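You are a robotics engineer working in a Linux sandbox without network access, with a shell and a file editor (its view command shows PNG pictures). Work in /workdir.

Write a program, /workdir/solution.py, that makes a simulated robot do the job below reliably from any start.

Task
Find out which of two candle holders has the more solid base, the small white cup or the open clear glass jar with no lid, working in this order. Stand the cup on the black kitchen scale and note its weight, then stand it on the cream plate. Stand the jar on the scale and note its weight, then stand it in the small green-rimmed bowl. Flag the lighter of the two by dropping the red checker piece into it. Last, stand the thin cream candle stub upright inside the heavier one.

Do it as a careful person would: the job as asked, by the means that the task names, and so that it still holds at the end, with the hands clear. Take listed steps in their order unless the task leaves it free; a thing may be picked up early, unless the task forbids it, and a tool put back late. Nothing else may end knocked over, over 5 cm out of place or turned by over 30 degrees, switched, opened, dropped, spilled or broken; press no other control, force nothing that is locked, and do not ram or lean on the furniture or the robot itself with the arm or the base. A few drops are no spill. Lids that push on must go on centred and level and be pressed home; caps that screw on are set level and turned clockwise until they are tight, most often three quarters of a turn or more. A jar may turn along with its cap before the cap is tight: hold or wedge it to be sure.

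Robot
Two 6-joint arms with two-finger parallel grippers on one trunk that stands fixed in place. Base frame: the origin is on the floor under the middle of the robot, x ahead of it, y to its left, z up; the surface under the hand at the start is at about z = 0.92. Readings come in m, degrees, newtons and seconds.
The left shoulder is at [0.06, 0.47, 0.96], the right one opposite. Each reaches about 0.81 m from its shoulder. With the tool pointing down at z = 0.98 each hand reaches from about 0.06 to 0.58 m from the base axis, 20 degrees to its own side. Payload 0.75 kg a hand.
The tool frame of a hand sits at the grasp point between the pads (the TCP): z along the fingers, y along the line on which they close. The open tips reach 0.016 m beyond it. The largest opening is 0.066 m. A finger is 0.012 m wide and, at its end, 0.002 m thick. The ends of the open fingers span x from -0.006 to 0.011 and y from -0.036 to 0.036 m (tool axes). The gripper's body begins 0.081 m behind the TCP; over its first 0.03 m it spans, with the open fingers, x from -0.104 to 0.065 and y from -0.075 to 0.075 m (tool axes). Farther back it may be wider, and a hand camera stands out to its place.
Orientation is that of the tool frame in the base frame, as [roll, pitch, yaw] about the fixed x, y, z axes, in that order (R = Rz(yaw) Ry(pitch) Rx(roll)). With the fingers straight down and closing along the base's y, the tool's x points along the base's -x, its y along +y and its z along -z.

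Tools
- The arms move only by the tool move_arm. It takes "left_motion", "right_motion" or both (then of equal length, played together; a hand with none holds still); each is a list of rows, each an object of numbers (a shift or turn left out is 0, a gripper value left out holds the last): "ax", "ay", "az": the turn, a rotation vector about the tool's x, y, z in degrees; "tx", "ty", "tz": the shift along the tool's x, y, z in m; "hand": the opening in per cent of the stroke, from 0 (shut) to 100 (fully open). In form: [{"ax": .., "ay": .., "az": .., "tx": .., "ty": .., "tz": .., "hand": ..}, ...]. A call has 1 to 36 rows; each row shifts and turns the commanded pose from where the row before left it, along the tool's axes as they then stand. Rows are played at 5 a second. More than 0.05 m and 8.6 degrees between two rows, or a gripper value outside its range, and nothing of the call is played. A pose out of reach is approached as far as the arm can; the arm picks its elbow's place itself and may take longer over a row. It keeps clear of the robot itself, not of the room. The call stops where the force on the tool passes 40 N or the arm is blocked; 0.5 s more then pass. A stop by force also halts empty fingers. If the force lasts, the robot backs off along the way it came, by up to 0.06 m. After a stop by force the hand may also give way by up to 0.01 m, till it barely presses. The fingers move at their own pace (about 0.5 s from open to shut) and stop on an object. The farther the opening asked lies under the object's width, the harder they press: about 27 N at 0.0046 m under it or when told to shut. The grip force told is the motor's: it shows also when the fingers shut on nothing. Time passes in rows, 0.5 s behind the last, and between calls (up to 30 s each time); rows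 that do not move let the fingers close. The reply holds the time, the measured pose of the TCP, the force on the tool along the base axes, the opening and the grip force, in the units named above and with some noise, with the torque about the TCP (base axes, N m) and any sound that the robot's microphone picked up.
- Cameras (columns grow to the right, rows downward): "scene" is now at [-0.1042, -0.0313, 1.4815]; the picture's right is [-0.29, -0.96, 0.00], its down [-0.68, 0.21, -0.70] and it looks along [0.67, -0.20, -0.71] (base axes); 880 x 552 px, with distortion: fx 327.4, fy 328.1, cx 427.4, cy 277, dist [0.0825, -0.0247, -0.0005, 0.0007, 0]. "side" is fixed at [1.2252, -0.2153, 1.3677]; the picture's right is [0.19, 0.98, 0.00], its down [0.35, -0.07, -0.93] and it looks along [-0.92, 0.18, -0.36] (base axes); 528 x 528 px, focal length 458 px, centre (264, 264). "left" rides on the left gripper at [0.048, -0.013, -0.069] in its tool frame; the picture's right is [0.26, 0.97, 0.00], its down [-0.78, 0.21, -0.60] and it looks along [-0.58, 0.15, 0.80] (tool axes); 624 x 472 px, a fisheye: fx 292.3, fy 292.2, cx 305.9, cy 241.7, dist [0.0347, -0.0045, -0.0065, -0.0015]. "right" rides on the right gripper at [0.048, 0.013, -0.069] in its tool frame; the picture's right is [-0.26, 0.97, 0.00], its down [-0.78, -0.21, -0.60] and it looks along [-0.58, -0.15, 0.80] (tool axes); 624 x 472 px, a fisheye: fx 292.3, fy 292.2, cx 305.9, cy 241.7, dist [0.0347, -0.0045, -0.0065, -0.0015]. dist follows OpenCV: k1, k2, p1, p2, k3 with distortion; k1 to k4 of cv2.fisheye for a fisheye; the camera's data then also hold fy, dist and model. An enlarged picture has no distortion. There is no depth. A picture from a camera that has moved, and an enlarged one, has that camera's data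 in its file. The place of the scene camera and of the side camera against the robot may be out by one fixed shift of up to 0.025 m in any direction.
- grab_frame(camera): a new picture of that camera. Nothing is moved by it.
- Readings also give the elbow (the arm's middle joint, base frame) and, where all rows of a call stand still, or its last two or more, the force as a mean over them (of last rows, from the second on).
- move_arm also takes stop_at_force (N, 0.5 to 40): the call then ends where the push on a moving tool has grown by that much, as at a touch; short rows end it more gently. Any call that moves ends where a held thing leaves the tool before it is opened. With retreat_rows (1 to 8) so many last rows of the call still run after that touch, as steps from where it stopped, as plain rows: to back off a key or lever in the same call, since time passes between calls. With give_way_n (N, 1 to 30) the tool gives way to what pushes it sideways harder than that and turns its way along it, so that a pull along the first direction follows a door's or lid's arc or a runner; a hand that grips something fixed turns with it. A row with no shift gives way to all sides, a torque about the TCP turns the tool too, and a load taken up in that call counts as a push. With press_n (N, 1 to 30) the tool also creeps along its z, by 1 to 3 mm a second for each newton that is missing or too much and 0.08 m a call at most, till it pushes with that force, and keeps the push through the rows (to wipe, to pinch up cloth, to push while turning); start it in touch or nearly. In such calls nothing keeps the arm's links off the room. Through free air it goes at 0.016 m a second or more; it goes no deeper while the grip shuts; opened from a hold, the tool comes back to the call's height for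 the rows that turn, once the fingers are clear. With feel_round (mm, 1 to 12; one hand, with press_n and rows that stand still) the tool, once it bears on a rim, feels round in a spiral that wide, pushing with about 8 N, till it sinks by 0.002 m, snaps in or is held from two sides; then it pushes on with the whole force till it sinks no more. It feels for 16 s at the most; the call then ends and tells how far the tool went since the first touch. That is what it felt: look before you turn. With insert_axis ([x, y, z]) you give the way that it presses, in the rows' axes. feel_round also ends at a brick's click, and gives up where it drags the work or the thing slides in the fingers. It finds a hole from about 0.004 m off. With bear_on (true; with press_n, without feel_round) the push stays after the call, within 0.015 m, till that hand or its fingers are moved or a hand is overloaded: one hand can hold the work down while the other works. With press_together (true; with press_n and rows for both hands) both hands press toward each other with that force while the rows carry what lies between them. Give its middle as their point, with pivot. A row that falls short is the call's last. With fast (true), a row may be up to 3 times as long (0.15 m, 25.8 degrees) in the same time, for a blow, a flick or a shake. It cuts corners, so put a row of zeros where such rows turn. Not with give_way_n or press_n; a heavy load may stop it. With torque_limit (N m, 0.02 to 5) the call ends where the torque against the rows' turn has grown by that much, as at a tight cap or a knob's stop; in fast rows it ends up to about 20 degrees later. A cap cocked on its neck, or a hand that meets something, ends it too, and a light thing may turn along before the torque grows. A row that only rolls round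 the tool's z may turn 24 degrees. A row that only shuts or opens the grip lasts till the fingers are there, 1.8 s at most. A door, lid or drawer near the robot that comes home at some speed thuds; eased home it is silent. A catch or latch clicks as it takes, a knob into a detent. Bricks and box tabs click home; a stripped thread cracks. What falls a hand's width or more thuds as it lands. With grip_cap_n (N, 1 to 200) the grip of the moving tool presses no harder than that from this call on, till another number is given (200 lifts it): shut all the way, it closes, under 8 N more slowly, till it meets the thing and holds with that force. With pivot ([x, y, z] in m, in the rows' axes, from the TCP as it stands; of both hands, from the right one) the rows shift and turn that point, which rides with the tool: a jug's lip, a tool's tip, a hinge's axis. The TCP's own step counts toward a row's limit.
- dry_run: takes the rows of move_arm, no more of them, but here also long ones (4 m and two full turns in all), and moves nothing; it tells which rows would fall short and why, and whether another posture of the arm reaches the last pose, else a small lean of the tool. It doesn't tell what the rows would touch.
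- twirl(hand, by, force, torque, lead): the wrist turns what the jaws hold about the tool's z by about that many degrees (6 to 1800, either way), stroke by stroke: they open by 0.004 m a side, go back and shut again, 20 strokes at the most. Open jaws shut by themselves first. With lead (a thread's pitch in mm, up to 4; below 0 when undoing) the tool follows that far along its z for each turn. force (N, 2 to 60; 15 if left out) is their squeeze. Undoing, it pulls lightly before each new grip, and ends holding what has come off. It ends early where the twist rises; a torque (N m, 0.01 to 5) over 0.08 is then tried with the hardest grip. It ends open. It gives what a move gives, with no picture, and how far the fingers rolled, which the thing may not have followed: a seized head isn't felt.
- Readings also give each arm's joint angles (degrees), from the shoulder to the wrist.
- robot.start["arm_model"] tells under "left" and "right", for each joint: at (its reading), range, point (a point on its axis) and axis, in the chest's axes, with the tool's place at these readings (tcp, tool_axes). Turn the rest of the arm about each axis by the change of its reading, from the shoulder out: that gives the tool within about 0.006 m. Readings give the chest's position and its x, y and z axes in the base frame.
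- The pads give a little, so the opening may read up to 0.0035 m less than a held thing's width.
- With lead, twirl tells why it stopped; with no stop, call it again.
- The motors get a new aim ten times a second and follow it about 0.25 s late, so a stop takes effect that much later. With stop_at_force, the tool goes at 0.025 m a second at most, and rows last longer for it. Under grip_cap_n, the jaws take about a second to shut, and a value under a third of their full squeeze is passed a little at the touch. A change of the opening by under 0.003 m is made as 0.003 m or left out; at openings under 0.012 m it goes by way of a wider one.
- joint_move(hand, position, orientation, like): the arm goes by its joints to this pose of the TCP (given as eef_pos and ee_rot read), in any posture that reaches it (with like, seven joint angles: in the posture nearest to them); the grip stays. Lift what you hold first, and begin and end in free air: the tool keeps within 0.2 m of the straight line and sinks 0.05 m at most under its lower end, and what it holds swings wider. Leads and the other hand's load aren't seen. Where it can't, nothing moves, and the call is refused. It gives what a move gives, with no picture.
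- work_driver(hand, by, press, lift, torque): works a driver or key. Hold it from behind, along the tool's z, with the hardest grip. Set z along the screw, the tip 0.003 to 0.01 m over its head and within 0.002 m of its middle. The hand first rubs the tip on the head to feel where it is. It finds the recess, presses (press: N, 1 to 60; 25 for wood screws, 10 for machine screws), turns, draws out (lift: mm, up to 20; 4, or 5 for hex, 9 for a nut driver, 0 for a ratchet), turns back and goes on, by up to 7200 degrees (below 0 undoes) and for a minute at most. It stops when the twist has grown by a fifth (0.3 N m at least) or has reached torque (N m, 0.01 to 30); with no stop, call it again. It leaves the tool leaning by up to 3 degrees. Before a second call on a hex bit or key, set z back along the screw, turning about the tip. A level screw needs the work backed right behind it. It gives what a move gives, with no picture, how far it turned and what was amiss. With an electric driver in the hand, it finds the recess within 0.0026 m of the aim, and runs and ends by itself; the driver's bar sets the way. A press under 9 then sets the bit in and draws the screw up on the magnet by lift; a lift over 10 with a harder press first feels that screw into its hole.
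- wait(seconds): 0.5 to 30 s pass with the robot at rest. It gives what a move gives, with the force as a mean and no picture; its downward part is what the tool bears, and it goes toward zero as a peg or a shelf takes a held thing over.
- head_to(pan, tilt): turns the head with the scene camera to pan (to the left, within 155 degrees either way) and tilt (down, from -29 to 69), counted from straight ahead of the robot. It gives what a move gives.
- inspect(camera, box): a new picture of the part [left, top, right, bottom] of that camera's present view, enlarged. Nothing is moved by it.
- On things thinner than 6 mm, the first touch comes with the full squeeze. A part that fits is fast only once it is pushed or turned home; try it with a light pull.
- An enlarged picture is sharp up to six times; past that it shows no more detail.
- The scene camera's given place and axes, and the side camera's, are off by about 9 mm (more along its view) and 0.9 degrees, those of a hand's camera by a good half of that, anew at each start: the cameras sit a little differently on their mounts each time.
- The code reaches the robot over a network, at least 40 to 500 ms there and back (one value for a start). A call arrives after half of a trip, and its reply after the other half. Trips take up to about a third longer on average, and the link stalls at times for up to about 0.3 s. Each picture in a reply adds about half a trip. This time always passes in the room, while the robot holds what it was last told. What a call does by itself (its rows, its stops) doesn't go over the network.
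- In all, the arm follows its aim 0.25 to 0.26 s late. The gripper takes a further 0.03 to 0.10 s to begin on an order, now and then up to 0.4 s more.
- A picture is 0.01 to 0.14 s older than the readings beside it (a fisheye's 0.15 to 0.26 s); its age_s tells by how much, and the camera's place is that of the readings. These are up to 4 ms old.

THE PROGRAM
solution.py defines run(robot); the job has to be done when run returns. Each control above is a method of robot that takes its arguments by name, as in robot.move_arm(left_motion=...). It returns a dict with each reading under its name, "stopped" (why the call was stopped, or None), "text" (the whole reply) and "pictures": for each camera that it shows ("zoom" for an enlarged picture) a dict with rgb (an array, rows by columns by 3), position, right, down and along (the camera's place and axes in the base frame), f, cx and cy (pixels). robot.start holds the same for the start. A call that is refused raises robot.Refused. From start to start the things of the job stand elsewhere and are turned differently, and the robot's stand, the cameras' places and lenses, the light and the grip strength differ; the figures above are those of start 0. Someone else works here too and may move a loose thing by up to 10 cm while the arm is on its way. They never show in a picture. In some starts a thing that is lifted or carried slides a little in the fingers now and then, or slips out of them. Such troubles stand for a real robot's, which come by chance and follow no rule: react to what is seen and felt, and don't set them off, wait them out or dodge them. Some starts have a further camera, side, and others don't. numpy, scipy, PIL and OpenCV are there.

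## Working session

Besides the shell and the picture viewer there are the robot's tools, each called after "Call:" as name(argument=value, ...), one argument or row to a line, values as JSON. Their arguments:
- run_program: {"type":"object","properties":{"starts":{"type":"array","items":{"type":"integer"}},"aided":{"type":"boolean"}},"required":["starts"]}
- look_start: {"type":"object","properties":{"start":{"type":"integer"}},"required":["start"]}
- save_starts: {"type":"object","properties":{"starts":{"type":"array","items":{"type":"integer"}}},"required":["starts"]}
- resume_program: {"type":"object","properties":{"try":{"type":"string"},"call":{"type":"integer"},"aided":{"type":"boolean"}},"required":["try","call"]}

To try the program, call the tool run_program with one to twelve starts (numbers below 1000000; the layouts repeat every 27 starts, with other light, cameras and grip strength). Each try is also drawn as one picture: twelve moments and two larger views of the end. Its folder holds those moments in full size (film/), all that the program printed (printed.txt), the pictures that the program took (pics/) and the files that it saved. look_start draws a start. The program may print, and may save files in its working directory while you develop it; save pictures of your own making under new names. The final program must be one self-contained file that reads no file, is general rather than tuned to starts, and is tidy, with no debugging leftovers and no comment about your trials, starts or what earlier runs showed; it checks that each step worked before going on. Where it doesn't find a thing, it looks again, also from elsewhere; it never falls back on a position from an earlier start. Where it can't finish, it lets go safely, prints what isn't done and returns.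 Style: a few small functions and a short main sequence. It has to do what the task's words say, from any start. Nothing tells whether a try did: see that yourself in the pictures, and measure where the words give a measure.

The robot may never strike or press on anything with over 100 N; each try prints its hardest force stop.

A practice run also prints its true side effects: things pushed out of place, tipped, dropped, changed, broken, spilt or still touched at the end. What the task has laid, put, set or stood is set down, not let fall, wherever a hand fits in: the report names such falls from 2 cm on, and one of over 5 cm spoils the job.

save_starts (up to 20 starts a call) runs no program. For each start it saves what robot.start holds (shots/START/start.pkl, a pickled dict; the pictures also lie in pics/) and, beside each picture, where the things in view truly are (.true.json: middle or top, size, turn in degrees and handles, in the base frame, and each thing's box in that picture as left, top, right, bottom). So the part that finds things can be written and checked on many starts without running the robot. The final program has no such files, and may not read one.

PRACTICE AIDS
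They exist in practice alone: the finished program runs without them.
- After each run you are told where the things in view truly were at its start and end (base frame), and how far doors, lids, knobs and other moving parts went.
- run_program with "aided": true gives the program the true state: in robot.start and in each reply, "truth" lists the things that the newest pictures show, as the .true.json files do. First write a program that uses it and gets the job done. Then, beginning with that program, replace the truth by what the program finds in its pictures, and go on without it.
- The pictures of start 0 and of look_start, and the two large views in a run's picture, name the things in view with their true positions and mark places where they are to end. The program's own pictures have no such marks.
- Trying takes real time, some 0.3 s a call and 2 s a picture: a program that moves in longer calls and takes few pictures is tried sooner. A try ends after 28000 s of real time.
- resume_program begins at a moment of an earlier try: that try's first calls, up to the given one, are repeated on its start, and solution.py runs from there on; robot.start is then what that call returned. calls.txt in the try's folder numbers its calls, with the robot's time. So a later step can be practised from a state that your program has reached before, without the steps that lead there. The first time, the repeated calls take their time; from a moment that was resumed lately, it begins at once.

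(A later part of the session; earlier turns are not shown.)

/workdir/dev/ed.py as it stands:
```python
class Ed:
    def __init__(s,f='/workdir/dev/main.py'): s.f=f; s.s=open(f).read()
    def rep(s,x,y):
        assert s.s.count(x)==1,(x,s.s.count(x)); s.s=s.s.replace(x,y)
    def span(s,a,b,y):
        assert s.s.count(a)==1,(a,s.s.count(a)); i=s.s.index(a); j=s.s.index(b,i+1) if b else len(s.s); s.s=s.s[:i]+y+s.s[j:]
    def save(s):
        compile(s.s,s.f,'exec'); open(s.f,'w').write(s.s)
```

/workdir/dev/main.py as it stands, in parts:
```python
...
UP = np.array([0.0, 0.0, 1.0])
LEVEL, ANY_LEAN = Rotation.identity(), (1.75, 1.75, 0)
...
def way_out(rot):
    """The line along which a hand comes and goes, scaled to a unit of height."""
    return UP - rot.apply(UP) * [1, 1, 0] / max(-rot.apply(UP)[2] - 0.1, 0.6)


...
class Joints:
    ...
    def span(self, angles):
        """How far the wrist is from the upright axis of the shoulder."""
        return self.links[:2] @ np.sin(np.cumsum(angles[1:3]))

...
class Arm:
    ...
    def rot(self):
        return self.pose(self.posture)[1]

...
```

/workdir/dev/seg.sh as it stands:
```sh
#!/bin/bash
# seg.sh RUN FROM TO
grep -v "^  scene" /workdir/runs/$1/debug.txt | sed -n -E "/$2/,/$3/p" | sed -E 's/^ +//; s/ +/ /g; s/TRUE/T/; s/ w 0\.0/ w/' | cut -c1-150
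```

Call:
run_program(
  starts=[30,31,33,35],
  aided=true,
)

```text
start 30: the program ran to its end; ended at 964 s after 553 calls; force stops 4, the hardest at 46 N; side effects: mason tipped; picture: runs/025_start30/film.png
truly, at the start (base frame, m): espresso cup middle [0.58, -0.063, 0.949], turned -120.0 degrees; kitchen scale pan top [0.388, -0.02, 0.938], turned -90.0 degrees; side plate middle [0.43, 0.2, 0.932], turned -82.0 degrees; mason jar middle [0.564, -0.247, 0.964], turned 78.0 degrees; pudding basin middle [0.38, -0.198, 0.943], turned 26.0 degrees; checker middle [0.293, -0.315, 0.924], turned -150.0 degrees; candle stub middle [0.245, 0.163, 0.952], turned 67.0 degrees; egg scale middle [0.42, 0.4, 0.962], turned 0.0 degrees; egg scale pan middle [0.468, 0.4, 0.967], slid to 0.0001 (shut 0.0, open 0.006); kitchen scale tare button middle [0.284, -0.075, 0.939], slid to -0.0 (shut 0.0, open 0.002); kitchen scale middle [0.37, -0.02, 0.929], turned -90.0 degrees
truly, at the end (base frame, m): espresso cup middle [0.431, 0.179, 0.954], turned -88.0 degrees; kitchen scale pan top [0.388, -0.02, 0.938], turned -90.0 degrees; side plate middle [0.43, 0.2, 0.932], turned -82.0 degrees; mason jar middle [0.409, -0.189, 0.966], turned -48.0 degrees; pudding basin middle [0.409, -0.19, 0.943], turned 14.0 degrees; checker middle [0.328, -0.273, 0.924], turned -143.0 degrees; candle stub middle [0.424, 0.199, 0.963], turned 86.0 degrees; egg scale middle [0.42, 0.4, 0.962], turned 0.0 degrees; egg scale pan middle [0.468, 0.4, 0.967], slid to 0.0001 (shut 0.0, open 0.006); kitchen scale tare button middle [0.284, -0.075, 0.939], slid to -0.0 (shut 0.0, open 0.002)
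truly, parts that move: egg scale pan slides from 0 (shut) to 6 (open) mm: 0.1 at the start, 0.1 to 0.1 on the way, 0.1 at the end; kitchen scale tare button slides from 0 (shut) to 2 (open) mm: -0 at the start, -0 to -0 on the way, -0 at the end
Looking again: the cup is not where it was.
Looking again: the right hand has lost its hold.
cup ok
Looking again: the left hand has lost its hold.
candle ok
Looking again: the right hand has lost its hold.
Looking again: the right hand has lost its hold.
Looking again: the jar is not seen at the bowl.
Looking again: the jar is not where it was.
Looking again: the jar is not where it was.
Looking again: the jar is not where it was.
jar FAILED the jar did not get to the bowl
Looking again: the right hand has lost its hold.
Looking again: the right hand is held up on its way.
Looking again: the right hand is held up on its way.
Looking again: the right hand is held up on its way.
Looking again: the right hand is held up on its way.
Looking again: the right hand is held up on its way.
checker FAILED the checker did not get to the jar

start 31: the program ran to its end; ended at 556 s after 285 calls; force stops 0; side effects: taper tipped; taper was dropped, not set down; picture: runs/025_start31/film.png
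truly, at the start (base frame, m): espresso cup middle [0.566, -0.029, 0.949], turned -2.0 degrees; kitchen scale pan top [0.388, -0.02, 0.938], turned -90.0 degrees; side plate middle [0.433, 0.233, 0.932], turned -180.0 degrees; mason jar middle [0.657, -0.151, 0.964], turned 128.0 degrees; pudding basin middle [0.484, -0.206, 0.943], turned -71.0 degrees; checker middle [0.32, -0.221, 0.924], turned -78.0 degrees; candle stub middle [0.295, 0.129, 0.952], turned 107.0 degrees; egg scale middle [0.42, 0.4, 0.962], turned 0.0 degrees; egg scale pan middle [0.468, 0.4, 0.967], slid to 0.0001 (shut 0.0, open 0.006)
truly, at the end (base frame, m): espresso cup middle [0.45, 0.231, 0.954], turned 2.0 degrees; kitchen scale pan top [0.388, -0.02, 0.938], turned -90.0 degrees; side plate middle [0.433, 0.234, 0.932], turned -180.0 degrees; mason jar middle [0.482, -0.208, 0.971], turned 136.0 degrees; pudding basin middle [0.483, -0.206, 0.943], turned -71.0 degrees; checker middle [0.483, -0.207, 0.935], turned -54.0 degrees; candle stub middle [0.415, 0.194, 0.934], turned -109.0 degrees; egg scale middle [0.42, 0.4, 0.962], turned 0.0 degrees; egg scale pan middle [0.468, 0.4, 0.967], slid to 0.0001 (shut 0.0, open 0.006)
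truly, parts that move: egg scale pan slides from 0 (shut) to 6 (open) mm: 0.1 at the start, 0.1 to 0.1 on the way, 0.1 at the end; kitchen scale tare button slides from 0 (shut) to 2 (open) mm: -0 at the start, -0 to -0 on the way, -0 at the end
Looking again: the left hand has lost its hold.
cup ok
Looking again: the left hand has lost its hold.
Looking again: the left hand has lost its hold.
candle FAILED cannot find the candle
Looking again: the right hand has lost its hold.
jar ok
Looking again: the right hand has lost its hold.
checker ok

start 33: the program ran to its end; ended at 651 s after 336 calls; force stops 0; side effects: taper tipped; demitasse2 tipped; taper was dropped, not set down; picture: runs/025_start33/film.png
truly, at the start (base frame, m): espresso cup middle [0.549, 0.07, 0.949], turned 0.0 degrees; kitchen scale pan top [0.388, 0.03, 0.938], turned -90.0 degrees; side plate middle [0.431, 0.264, 0.932], turned 2.0 degrees; mason jar middle [0.623, -0.146, 0.964], turned -11.0 degrees; pudding basin middle [0.405, -0.261, 0.943], turned -135.0 degrees; checker middle [0.291, -0.103, 0.924], turned 125.0 degrees; candle stub middle [0.256, 0.253, 0.952], turned -168.0 degrees; egg scale middle [0.42, 0.45, 0.962], turned 0.0 degrees; egg scale pan middle [0.468, 0.45, 0.967], slid to 0.0001 (shut 0.0, open 0.006)
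truly, at the end (base frame, m): espresso cup middle [0.453, 0.303, 0.955], turned 10.0 degrees; kitchen scale pan top [0.388, 0.03, 0.938], turned -90.0 degrees; side plate middle [0.431, 0.264, 0.932], turned 2.0 degrees; mason jar middle [0.4, -0.261, 0.971], turned -14.0 degrees; pudding basin middle [0.402, -0.263, 0.943], turned -135.0 degrees; checker middle [0.399, -0.263, 0.935], turned 161.0 degrees; candle stub middle [0.403, 0.259, 0.934], turned -119.0 degrees; egg scale middle [0.42, 0.45, 0.962], turned 0.0 degrees; egg scale pan middle [0.468, 0.45, 0.967], slid to 0.0001 (shut 0.0, open 0.006)
truly, parts that move: egg scale pan slides from 0 (shut) to 6 (open) mm: 0.1 at the start, 0.1 to 0.1 on the way, 0.1 at the end; kitchen scale tare button slides from 0 (shut) to 2 (open) mm: -0 at the start, -0 to -0 on the way, -0 at the end; island drawer slides from 0 (shut) to 410 (open) mm: 0 at the start, 0 to 0 on the way, 0 at the end
Looking again: the left hand has lost its hold.
Looking again: the left hand has lost its hold.
Looking again: the cup is not where it was.
Looking again: the cup is not where it was.
Looking again: the cup is not where it was.
Looking again: the cup is not where it was.
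cup FAILED the cup did not get to the plate
Looking again: the left hand has lost its hold.
Looking again: the candle is not where it was.
Looking again: the candle is not where it was.
Looking again: the candle is not where it was.
Looking again: the candle is not where it was.
Looking again: the candle is not where it was.
candle FAILED the candle did not get to the cup
Looking again: the right hand has lost its hold.
jar ok
Looking again: the right hand has lost its hold.
checker ok

start 35: the program ran to its end; ended at 722 s after 466 calls; force stops 0; side effects: demitasse2 tipped; espresso cup was let fall 3 cm into its place; picture: runs/025_start35/film.png
truly, at the start (base frame, m): espresso cup middle [0.549, 0.02, 0.949], turned 0.0 degrees; kitchen scale pan top [0.388, -0.02, 0.938], turned -90.0 degrees; side plate middle [0.461, 0.23, 0.932], turned 176.0 degrees; mason jar middle [0.601, -0.15, 0.964], turned 106.0 degrees; pudding basin middle [0.423, -0.309, 0.943], turned 119.0 degrees; checker middle [0.287, -0.192, 0.924], turned 140.0 degrees; candle stub middle [0.254, 0.288, 0.952], turned -2.0 degrees; kitchen scale tare button middle [0.284, -0.075, 0.939], slid to -0.0 (shut 0.0, open 0.002); egg scale middle [0.42, 0.4, 0.962], turned 0.0 degrees; egg scale pan middle [0.468, 0.4, 0.967], slid to 0.0001 (shut 0.0, open 0.006); kitchen scale middle [0.37, -0.02, 0.929], turned -90.0 degrees
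truly, at the end (base frame, m): espresso cup middle [0.488, 0.238, 0.951], turned 6.0 degrees; kitchen scale pan top [0.388, -0.02, 0.938], turned -90.0 degrees; side plate middle [0.462, 0.229, 0.932], turned 176.0 degrees; mason jar middle [0.421, -0.31, 0.971], turned 98.0 degrees; pudding basin middle [0.423, -0.309, 0.943], turned 119.0 degrees; checker middle [0.421, -0.309, 0.935], turned 178.0 degrees; candle stub middle [0.248, 0.293, 0.952], turned -6.0 degrees; egg scale middle [0.42, 0.4, 0.962], turned 0.0 degrees; egg scale pan middle [0.468, 0.4, 0.967], slid to 0.0001 (shut 0.0, open 0.006)
truly, parts that move: kitchen scale tare button slides from 0 (shut) to 2 (open) mm: -0 at the start, -0 to -0 on the way, -0 at the end; egg scale pan slides from 0 (shut) to 6 (open) mm: 0.1 at the start, 0.1 to 0.1 on the way, 0.1 at the end
Looking again: the left hand has lost its hold.
Looking again: the left hand has lost its hold.
Looking again: the cup is not where it was.
Looking again: the cup is not where it was.
Looking again: the cup is not where it was.
Looking again: the cup is not where it was.
cup FAILED the cup did not get to the plate
candle FAILED the candle did not get to the cup
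Looking again: the right hand has lost its hold.
jar ok
Looking again: the right hand has lost its hold.
Looking again: the checker is not seen at the jar.
checker ok
```

```bash
cd /workdir; cat > dev/brief.sh <<'E'
#!/bin/bash
# brief.sh RUN FROM TO : like seg.sh without the moves
/workdir/dev/seg.sh "$@" | grep -v -E "^mv|^grip [0-9]+ (100|70|75|42|53) |^pick|^survey|^travel|^let_go|^lower" | sed -E 's/\.[0-9]+([] ])/\1/g; s/\. / /g; s/\.\]/]/g' >/dev/null
/workdir/dev/seg.sh "$@" | grep -v -E "^mv|^grip [0-9]+ (100|70|75|42|53) |^pick|^survey|^travel|^let_go|^lower" | sed -E 's/([0-9])\.[0-9]?([] ])/\1\2/g; s/ yaw.*//'
E
chmod +x dev/brief.sh; dev/brief.sh 025_start35 "DROP" "CARRY [0-9]* candle" | head -32; echo; dev/brief.sh 025_start33 "DROP" "CARRY [0-9]* candle" | head -24
```

```text
DROP 0.6050401459058088
SETBACK 57 the left hand has lost its hold
trace
find 63 cup [492 219 970] d [2 289 -7] [-41 -0 0 ] m 0.46 T [501 193 960] tilt 43
find 64 cup [502 193 974] d [10 -6 -3] [0 0 0] m 0.17 T [501 193 960] tilt 43
find 64 cup [484 217 976] d [-8 16 -1] [-42 -1 0 ] m 0.51 T [501 193 960] tilt 43
CARRY 65 cup plate left (0, 0, -0.022) tilt 42 swing -48 handle -45 cost 0.50 rot [ -20 -49 -125]
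find 67 cup [474 213 988] d [3 0 -0] [ 0 -0 0] m 0.71 T [501 193 960] tilt 43
find 74 cup [475 212 987] d [0 -0 -1] [-0 0 -0] m 0.72 T [501 193 960] tilt 43
find 77 cup [476 216 982] d [0 3 -5] [-11 -4 3] m 0.60 T [504 195 959] tilt 56
SETBACK 79 the left hand has lost its hold
trace
find 85 cup [490 251 971] d [0 321 -6] [-1 40 0 ] m 0.47 T [488 238 951] tilt 88
find 86 cup [465 248 996] d [-6 -1 18] [0 0 0] m 0.23 T [488 238 951] tilt 88
find 86 cup [498 253 967] d [26 2 -10] [ 4 25 0 ] m 0.39 T [488 238 951] tilt 88
CARRY 87 cup plate left (0, 0, -0.022) tilt 10 swing -57 handle -107 cost 0.57 rot [ 38 -4 168]
find 89 cup [487 237 975] d [14 -5 -15] [-10 4 5] m 0.30 T [488 238 951] tilt 88
find 93 cup [481 238 980] d [-6 1 4] [ 6 -5 -2] m 0.25 T [488 238 951] tilt 88
SETBACK 93 the cup is not where it was
trace
find 99 cup [618 -21 939] d [128 48 -39] [ 72 -82 0 ] m 0.00 T [488 238 951] tilt 88
find 100 cup [466 249 995] d [-7 15 15] [0 0 0] m 0.23 T [488 238 951] tilt 88
find 100 cup [503 255 962] d [29 21 -17] [ 6 23 0 ] m 0.39 T [488 238 951] tilt 88
CARRY 101 cup plate left (0, 0, -0.022) tilt 7 swing -31 handle -132 cost 0.52 rot [ 36 -7 168]
find 103 cup [487 236 976] d [14 -5 -13] [-6 4 3] m 0.30 T [488 238 951] tilt 88
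find 107 cup [472 238 980] d [-15 1 3] [ 6 -15 -3] m 0.28 T [488 238 951] tilt 88
SETBACK 107 the cup is not where it was
trace
find 113 cup [781 16 967] d [291 86 -10] [33 38 0 ] m 0.00 T [488 238 951] tilt 88
find 114 cup [464 248 997] d [-9 11 17] [0 0 0] m 0.23 T [488 238 951] tilt 88
find 114 cup [504 255 961] d [30 19 -18] [ 6 23 0 ] m 0.39 T [488 238 951] tilt 88
CARRY 115 cup plate left (0, 0, -0.022) tilt 7 swing -31 handle -132 cost 0.53 rot [ 36 -7 168]

DROP 0.62029833678748
SETBACK 52 the left hand has lost its hold
trace
find 58 cup [474 246 970] d [-15 316 -7] [-42 -0 0 ] m 0.48 T [474 238 959] tilt 43
find 59 cup [472 217 996] d [-2 -8 18] [0 0 0] m 0.14 T [474 238 959] tilt 43
find 59 cup [470 244 972] d [-4 18 -5] [-43 -0 0 ] m 0.50 T [474 238 959] tilt 43
CARRY 60 cup plate left (0, 0, -0.022) tilt 42 swing -52 handle -41 cost 0.45 rot [ -22 -48 -121]
find 62 cup [456 243 987] d [3 5 -0] [-0 -0 0] m 0.71 T [474 238 959] tilt 43
find 69 cup [457 242 986] d [1 -0 -1] [-0 -0 0] m 0.68 T [474 238 959] tilt 43
find 74 cup [457 241 983] d [0 -0 -3] [-7 -3 2] m 0.63 T [477 237 959] tilt 52
SETBACK 78 the left hand has lost its hold
trace
find 84 cup [472 291 970] d [-17 361 -7] [ 9 42 0 ] m 0.47 T [453 303 955] tilt 76
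find 85 cup [470 295 997] d [17 -0 19] [0 0 0] m 0.15 T [453 303 955] tilt 76
find 85 cup [473 292 968] d [20 -3 -9] [ 9 39 0 ] m 0.43 T [453 303 955] tilt 76
CARRY 86 cup plate left (0, 0, -0.022) tilt 7 swing -108 handle -63 cost 0.60 rot [ 60 -12 165]
find 88 cup [463 280 993] d [11 -0 3] [-7 -5 5] m 0.22 T [453 303 955] tilt 76
SETBACK 88 the cup is not where it was
trace
find 94 cup [618 -21 939] d [128 48 -39] [ 72 -82 0 ] m 0.00 T [453 303 955] tilt 76
find 95 cup [448 283 1015] d [15 -2 19] [0 0 0] m 0.17 T [453 303 955] tilt 76
find 95 cup [472 292 969] d [38 7 -26] [ 8 39 0 ] m 0.43 T [453 303 955] tilt 76
CARRY 96 cup plate left (0, 0, -0.022) tilt 7 swing -104 handle -67 cost 0.60 rot [ 60 -11 165]
find 98 cup [460 279 991] d [8 -2 2] [-7 -9 4] m 0.25 T [453 303 955] tilt 76
```

```bash
cd /workdir; python3 dev/ov.py 025_start35:64,74,77,86,89 025_start33:85 3 416; dev/seg.sh 025_start35 "find 67" "SETBACK 79" | cut -c1-110
```

```text
find 67 cup [474.7 213.4 988.0] d [3.6 0.4 -0.8] [ 0.6 -0.3 0.3] m 0.71 T [501.0 193.0 960.0] tilt 43 yaw 10.0
grip 68 100 0.0658 0.0 shift [0.3 -0.2 0.2]
mv 69 l 128.4 d [13.1 -62.1 -40.5] err [-0.2 -1.3 0.8] 0.3 F [-15.0, 4.3, -2.6] w658 q [92, 45, 65]
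mv 70 l 129.4 d [-0.3 1.0 -0.9] err [0.3 -2.3 2.2] 0.4 F [6.4, -1.3, 3.3] w658 q [92, 46, 65]
mv 71 l 130.4 d [-0.6 2.3 -2.1] err [-0.2 -1.3 -2.1] 0.4 F [14.6, -3.4, 1.5] w658 q [92, 46, 64]
mv 72 l 131.4 d [0.9 2.0 1.9] err [0.2 0.4 0.0] 0.1 F [5.3, -1.6, -5.1] w658 q [92, 46, 65]
mv 73 l 132.4 d [0.1 -0.5 0.5] err [-0.4 -0.3 -0.4] 0.1 F [-0.5, 1.0, -5.6] w658 q [92, 46, 65]
find 74 cup [475.3 212.8 987.0] d [0.6 -0.6 -1.0] [-0.2 0.4 -0.4] m 0.72 T [501.0 193.0 960.0] tilt 43 yaw 10.
mv 75 l 134.6 d [4.5 -21.3 -34.4] err [0.5 1.5 2.1] 0.2 F [1.6, 1.5, 6.0] w658 q [94, 47, 59]
mv 76 l 135.5 d [-0.4 -1.8 -1.8] err [-0.1 -0.6 -0.6] 0.3 F [-0.3, 1.6, 5.2] w658 q [94, 47, 59]
find 77 cup [476.0 216.7 982.0] d [0.7 3.8 -5.0] [-11.7 -4.1 3.5] m 0.60 T [504.0 195.0 959.0] tilt 56 yaw 15.
mv 78 l 137.3 d [2.5 -4.8 -20.2] err [0.9 -0.8 -0.9] 0.1 F [2.6, 0.3, 6.2] w658 q [95, 49, 56]
SETBACK 79 the left hand has lost its hold
```

View /workdir/view/a.png

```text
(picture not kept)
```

```bash
cd /workdir
dev/brief.sh 025_start31 "CARRY [0-9]* candle" "CARRY [0-9]* jar" | sed -n '/DROP/,$p' | head -22; echo; dev/brief.sh 025_start30 "CARRY [0-9]* candle" "CARRY [0-9]* jar" | sed -n '/DROP/,$p' | head -16; echo;  dev/brief.sh 025_start30 "CARRY [0-9]* jar" "CARRY [0-9]* checker" | sed -n '/DROP/,$p' | head -34
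```

```text
DROP 0.3574451792757701
SETBACK 129 the left hand has lost its hold
trace
find 135 candle [368 189 975] d [-121 259 -7] [ 19 -36 0 ] m 0.35 T [415 194 934] tilt 90
find 136 candle [420 196 995] d [33 -2 12] [0 0 0] m 0.11 T [415 194 934] tilt 90
find 136 candle [378 187 969] d [-8 -11 -13] [ 25 -27 0 ] m 0.33 T [415 194 934] tilt 90
CARRY 137 candle cup left (0, 0, -0.019) tilt 33 swing 79 handle -36 cost 0.68 rot [ 25 -27 0]
find 139 candle [371 215 1007] d [2 31 26] [ 5 -7 -0] m 0.33 T [415 194 934] tilt 90
find 143 candle [373 230 1009] d [1 15 2] [-11 3 -7] m 0.32 T [415 194 934] tilt 90
find 145 candle [378 243 1001] d [4 13 -8] [-6 -2 -5] m 0.31 T [415 194 934] tilt 90
SETBACK 147 the left hand has lost its hold
trace
find 153 candle [430 -308 957] d [-59 -238 -25] [ 9 79 0 ] m 0.00 T [415 194 934] tilt 90
find 154 candle [422 207 1028] d [24 -39 20] [0 0 0] m 0.14 T [415 194 934] tilt 90
find 154 candle [369 230 1022] d [-27 -16 14] [-12 -24 0 ] m 0.20 T [415 194 934] tilt 90
find 159 candle [399 128 979] d [-90 198 -3] [0 0 0] m 0.20 T [415 194 934] tilt 90
find 159 candle [433 200 985] d [-25 -22 -9] [0 0 0] m 0.13 T [415 194 934] tilt 90
find 163 candle [244 -10 1001] d [-245 59 18] [0 0 0] m 0.19 T [415 194 934] tilt 90
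find 163 candle [483 197 1009] d [25 -25 15] [0 0 0] m 0.00 T [415 194 934] tilt 90
SETBACK 165 cannot find the candle
CARRY 166 jar bowl right (0, 0, -0.012) tilt 50 swing 0 handle -28 cost 2.17 rot [0 0 0]

DROP 0.04548145244216246
SETBACK 125 the left hand has lost its hold
trace
find 131 candle [258 170 983] d [-231 240 -0] [ 0 -0 0 ] m 0.50 T [276 172 983] tilt 0
find 132 candle [257 169 985] d [-2 -1 2] [0 0 0] m 0.62 T [276 172 983] tilt 0
find 132 candle [243 163 1002] d [-15 -7 19] [ 0 -2 0 ] m 0.66 T [276 172 983] tilt 0
CARRY 133 candle cup left (0, 0, -0.019) tilt 6 swing 0 handle 53 cost 0.37 rot [0 0 0]
find 135 candle [260 170 983] d [1 0 -0] [-0 0 0 ] m 0.37 T [276 172 983] tilt 0
find 141 candle [262 169 983] d [1 -0 -0] [0 1 0 ] m 0.47 T [276 172 983] tilt 0
find 144 candle [263 169 983] d [0 -0 -0] [0 1 0 ] m 0.51 T [276 172 983] tilt 0
grip 146 0 0.0175 26 shift [-0 0 -2]
find 151 cup [415 198 988] d [-1 -1 5] [-0 -1 0 ] m 0.59 T [431 200 983] tilt 0
find 152 candle [418 201 1066] d [1 0 0] [0 2 0 ] m 0.41 T [430 203 1065] tilt 1
find 152 candle [421 200 1063] d [5 -0 8] [-1 2 0 ] m 0.39 T [430 203 1065] tilt 1
touch [0 -0 -69] above expected -4.2
find 169 candle [406 199 1001] d [-8 0 1] [1 2 0 ] m 0.42 T [424 199 994] tilt 0

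DROP 0.5956725898886278
SETBACK 189 the right hand has lost its hold
trace
find 195 jar [315 -188 997] d [-174 -118 -11] [-19 -36 0 ] m 0.34 T [365 -197 974] tilt 61
find 196 jar [312 -187 1012] d [-29 14 3] [0 0 0] m 0.17 T [365 -197 974] tilt 61
find 196 jar [313 -187 999] d [-28 14 -9] [-19 -37 0 ] m 0.46 T [365 -197 974] tilt 61
CARRY 197 jar bowl right (0, 0, -0.012) tilt 41 swing -71 handle 19 cost 0.43 rot [-20 -37 0]
find 199 jar [296 -191 1017] d [-3 -10 1] [ 9 -9 11] m 0.27 T [365 -197 974] tilt 61
find 203 jar [306 -199 1013] d [9 -7 -3] [ 7 11 8 ] m 0.26 T [365 -197 974] tilt 61
find 206 jar [312 -203 1007] d [5 -3 -6] [7 1 6] m 0.20 T [365 -197 974] tilt 61
SETBACK 209 the right hand has lost its hold
trace
find 215 jar [350 -171 933] d [-139 -101 -75] [-92 -97 0 ] m 0.15 T [394 -194 966] tilt 89
find 216 jar [333 -189 992] d [-40 4 -16] [0 0 0] m 0.10 T [394 -194 966] tilt 89
find 216 jar [328 -190 973] d [-45 2 -35] [-10 -88 0 ] m 0.30 T [394 -194 966] tilt 89
CARRY 217 jar bowl right (0, 0, -0.012) tilt 52 swing -60 handle 14 cost 2.77 rot [-10 -88 0]
find 219 jar [334 -192 964] d [-3 2 2] [-0 -0 0] m 0.26 T [394 -194 966] tilt 89
find 224 jar [335 -193 965] d [0 -0 0] [-0 -0 -0] m 0.34 T [394 -194 966] tilt 89
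find 230 jar [334 -192 965] d [-0 0 0] [ 0 0 -0] m 0.35 T [394 -194 966] tilt 89
grip 236 0 0.0578 27 shift [-0 0 0]
find 241 bowl [383 -206 968] d [4 -10 3] [-0 0 0 ] m 0.37 T [397 -204 965] tilt 0
find 242 jar [383 -196 1081] d [2 -0 1] [-0 2 0 ] m 0.08 T [417 -167 1046] tilt 60
find 242 jar [379 -192 1071] d [-0 3 2] [ 11 -13 0 ] m 0.14 T [417 -167 1046] tilt 60
touch [2 -1 -68] above expected -8.5
find 259 jar [385 -209 1016] d [2 -2 -3] [-1 3 0 ] m 0.10 T [395 -204 966] tilt 88
SETBACK 259 the jar is not seen at the bowl
trace
find 265 jar [361 -176 935] d [-128 -106 -73] [-91 -92 0 ] m 0.20 T [395 -204 966] tilt 88
find 266 jar [346 -188 1000] d [-39 12 -8] [0 0 0] m 0.11 T [395 -204 966] tilt 88
find 266 jar [344 -239 971] d [-41 -38 -38] [ 60 -64 0 ] m 0.33 T [395 -204 966] tilt 88
CARRY 267 jar bowl right (0, 0, -0.012) tilt 69 swing 27 handle -67 cost 3.01 rot [ 60 -64 0]
find 269 jar [350 -233 971] d [2 6 3] [-1 1 1 ] m 0.16 T [395 -204 966] tilt 88
SETBACK 269 the jar is not where it was
trace
```

```bash
cd /workdir/dev; python3 - <<'E'
from ed import Ed
e=Ed()
e.span('def way_out(rot):','def hover','''def way_out(rot, flatness=1.0):
    """The line along which a hand comes and goes: square to that of the fingers, a unit high."""
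    _, aside, along = rot.as_matrix().T
    way = UP - flatness * along * [1, 1, 0] / max(-along[2] - 0.1, 0.6)
    way -= aside * (aside @ way)
    return way / max(way[2], 0.5)


''')
e.rep("way_out(rot) * [0.6, 0.6, 1] * lift","way_out(rot, 0.6) * lift")
e.save()
E
export OMP_NUM_THREADS=1; python3 t_plan.py 7 27 | cut -c1-200; cp main.py main_v6.py; cp main.py ../solution.py
```

```text
 7 r0 t62 s-10 e57 w14 g32/20 z20 h21 1.3|l0 t34 s 10 e65 w32 g31/28 z49 h24 0.6|r0 t30 s  0 e64 w52 g54/72 z72 h0 0.4|r0 t30 s  0 e64 w46 g72/34 z90 h0 0.4|r0 t 6 s  0 e73 w59 g26/8 z2 h0 0.3|l0 t 6 
```

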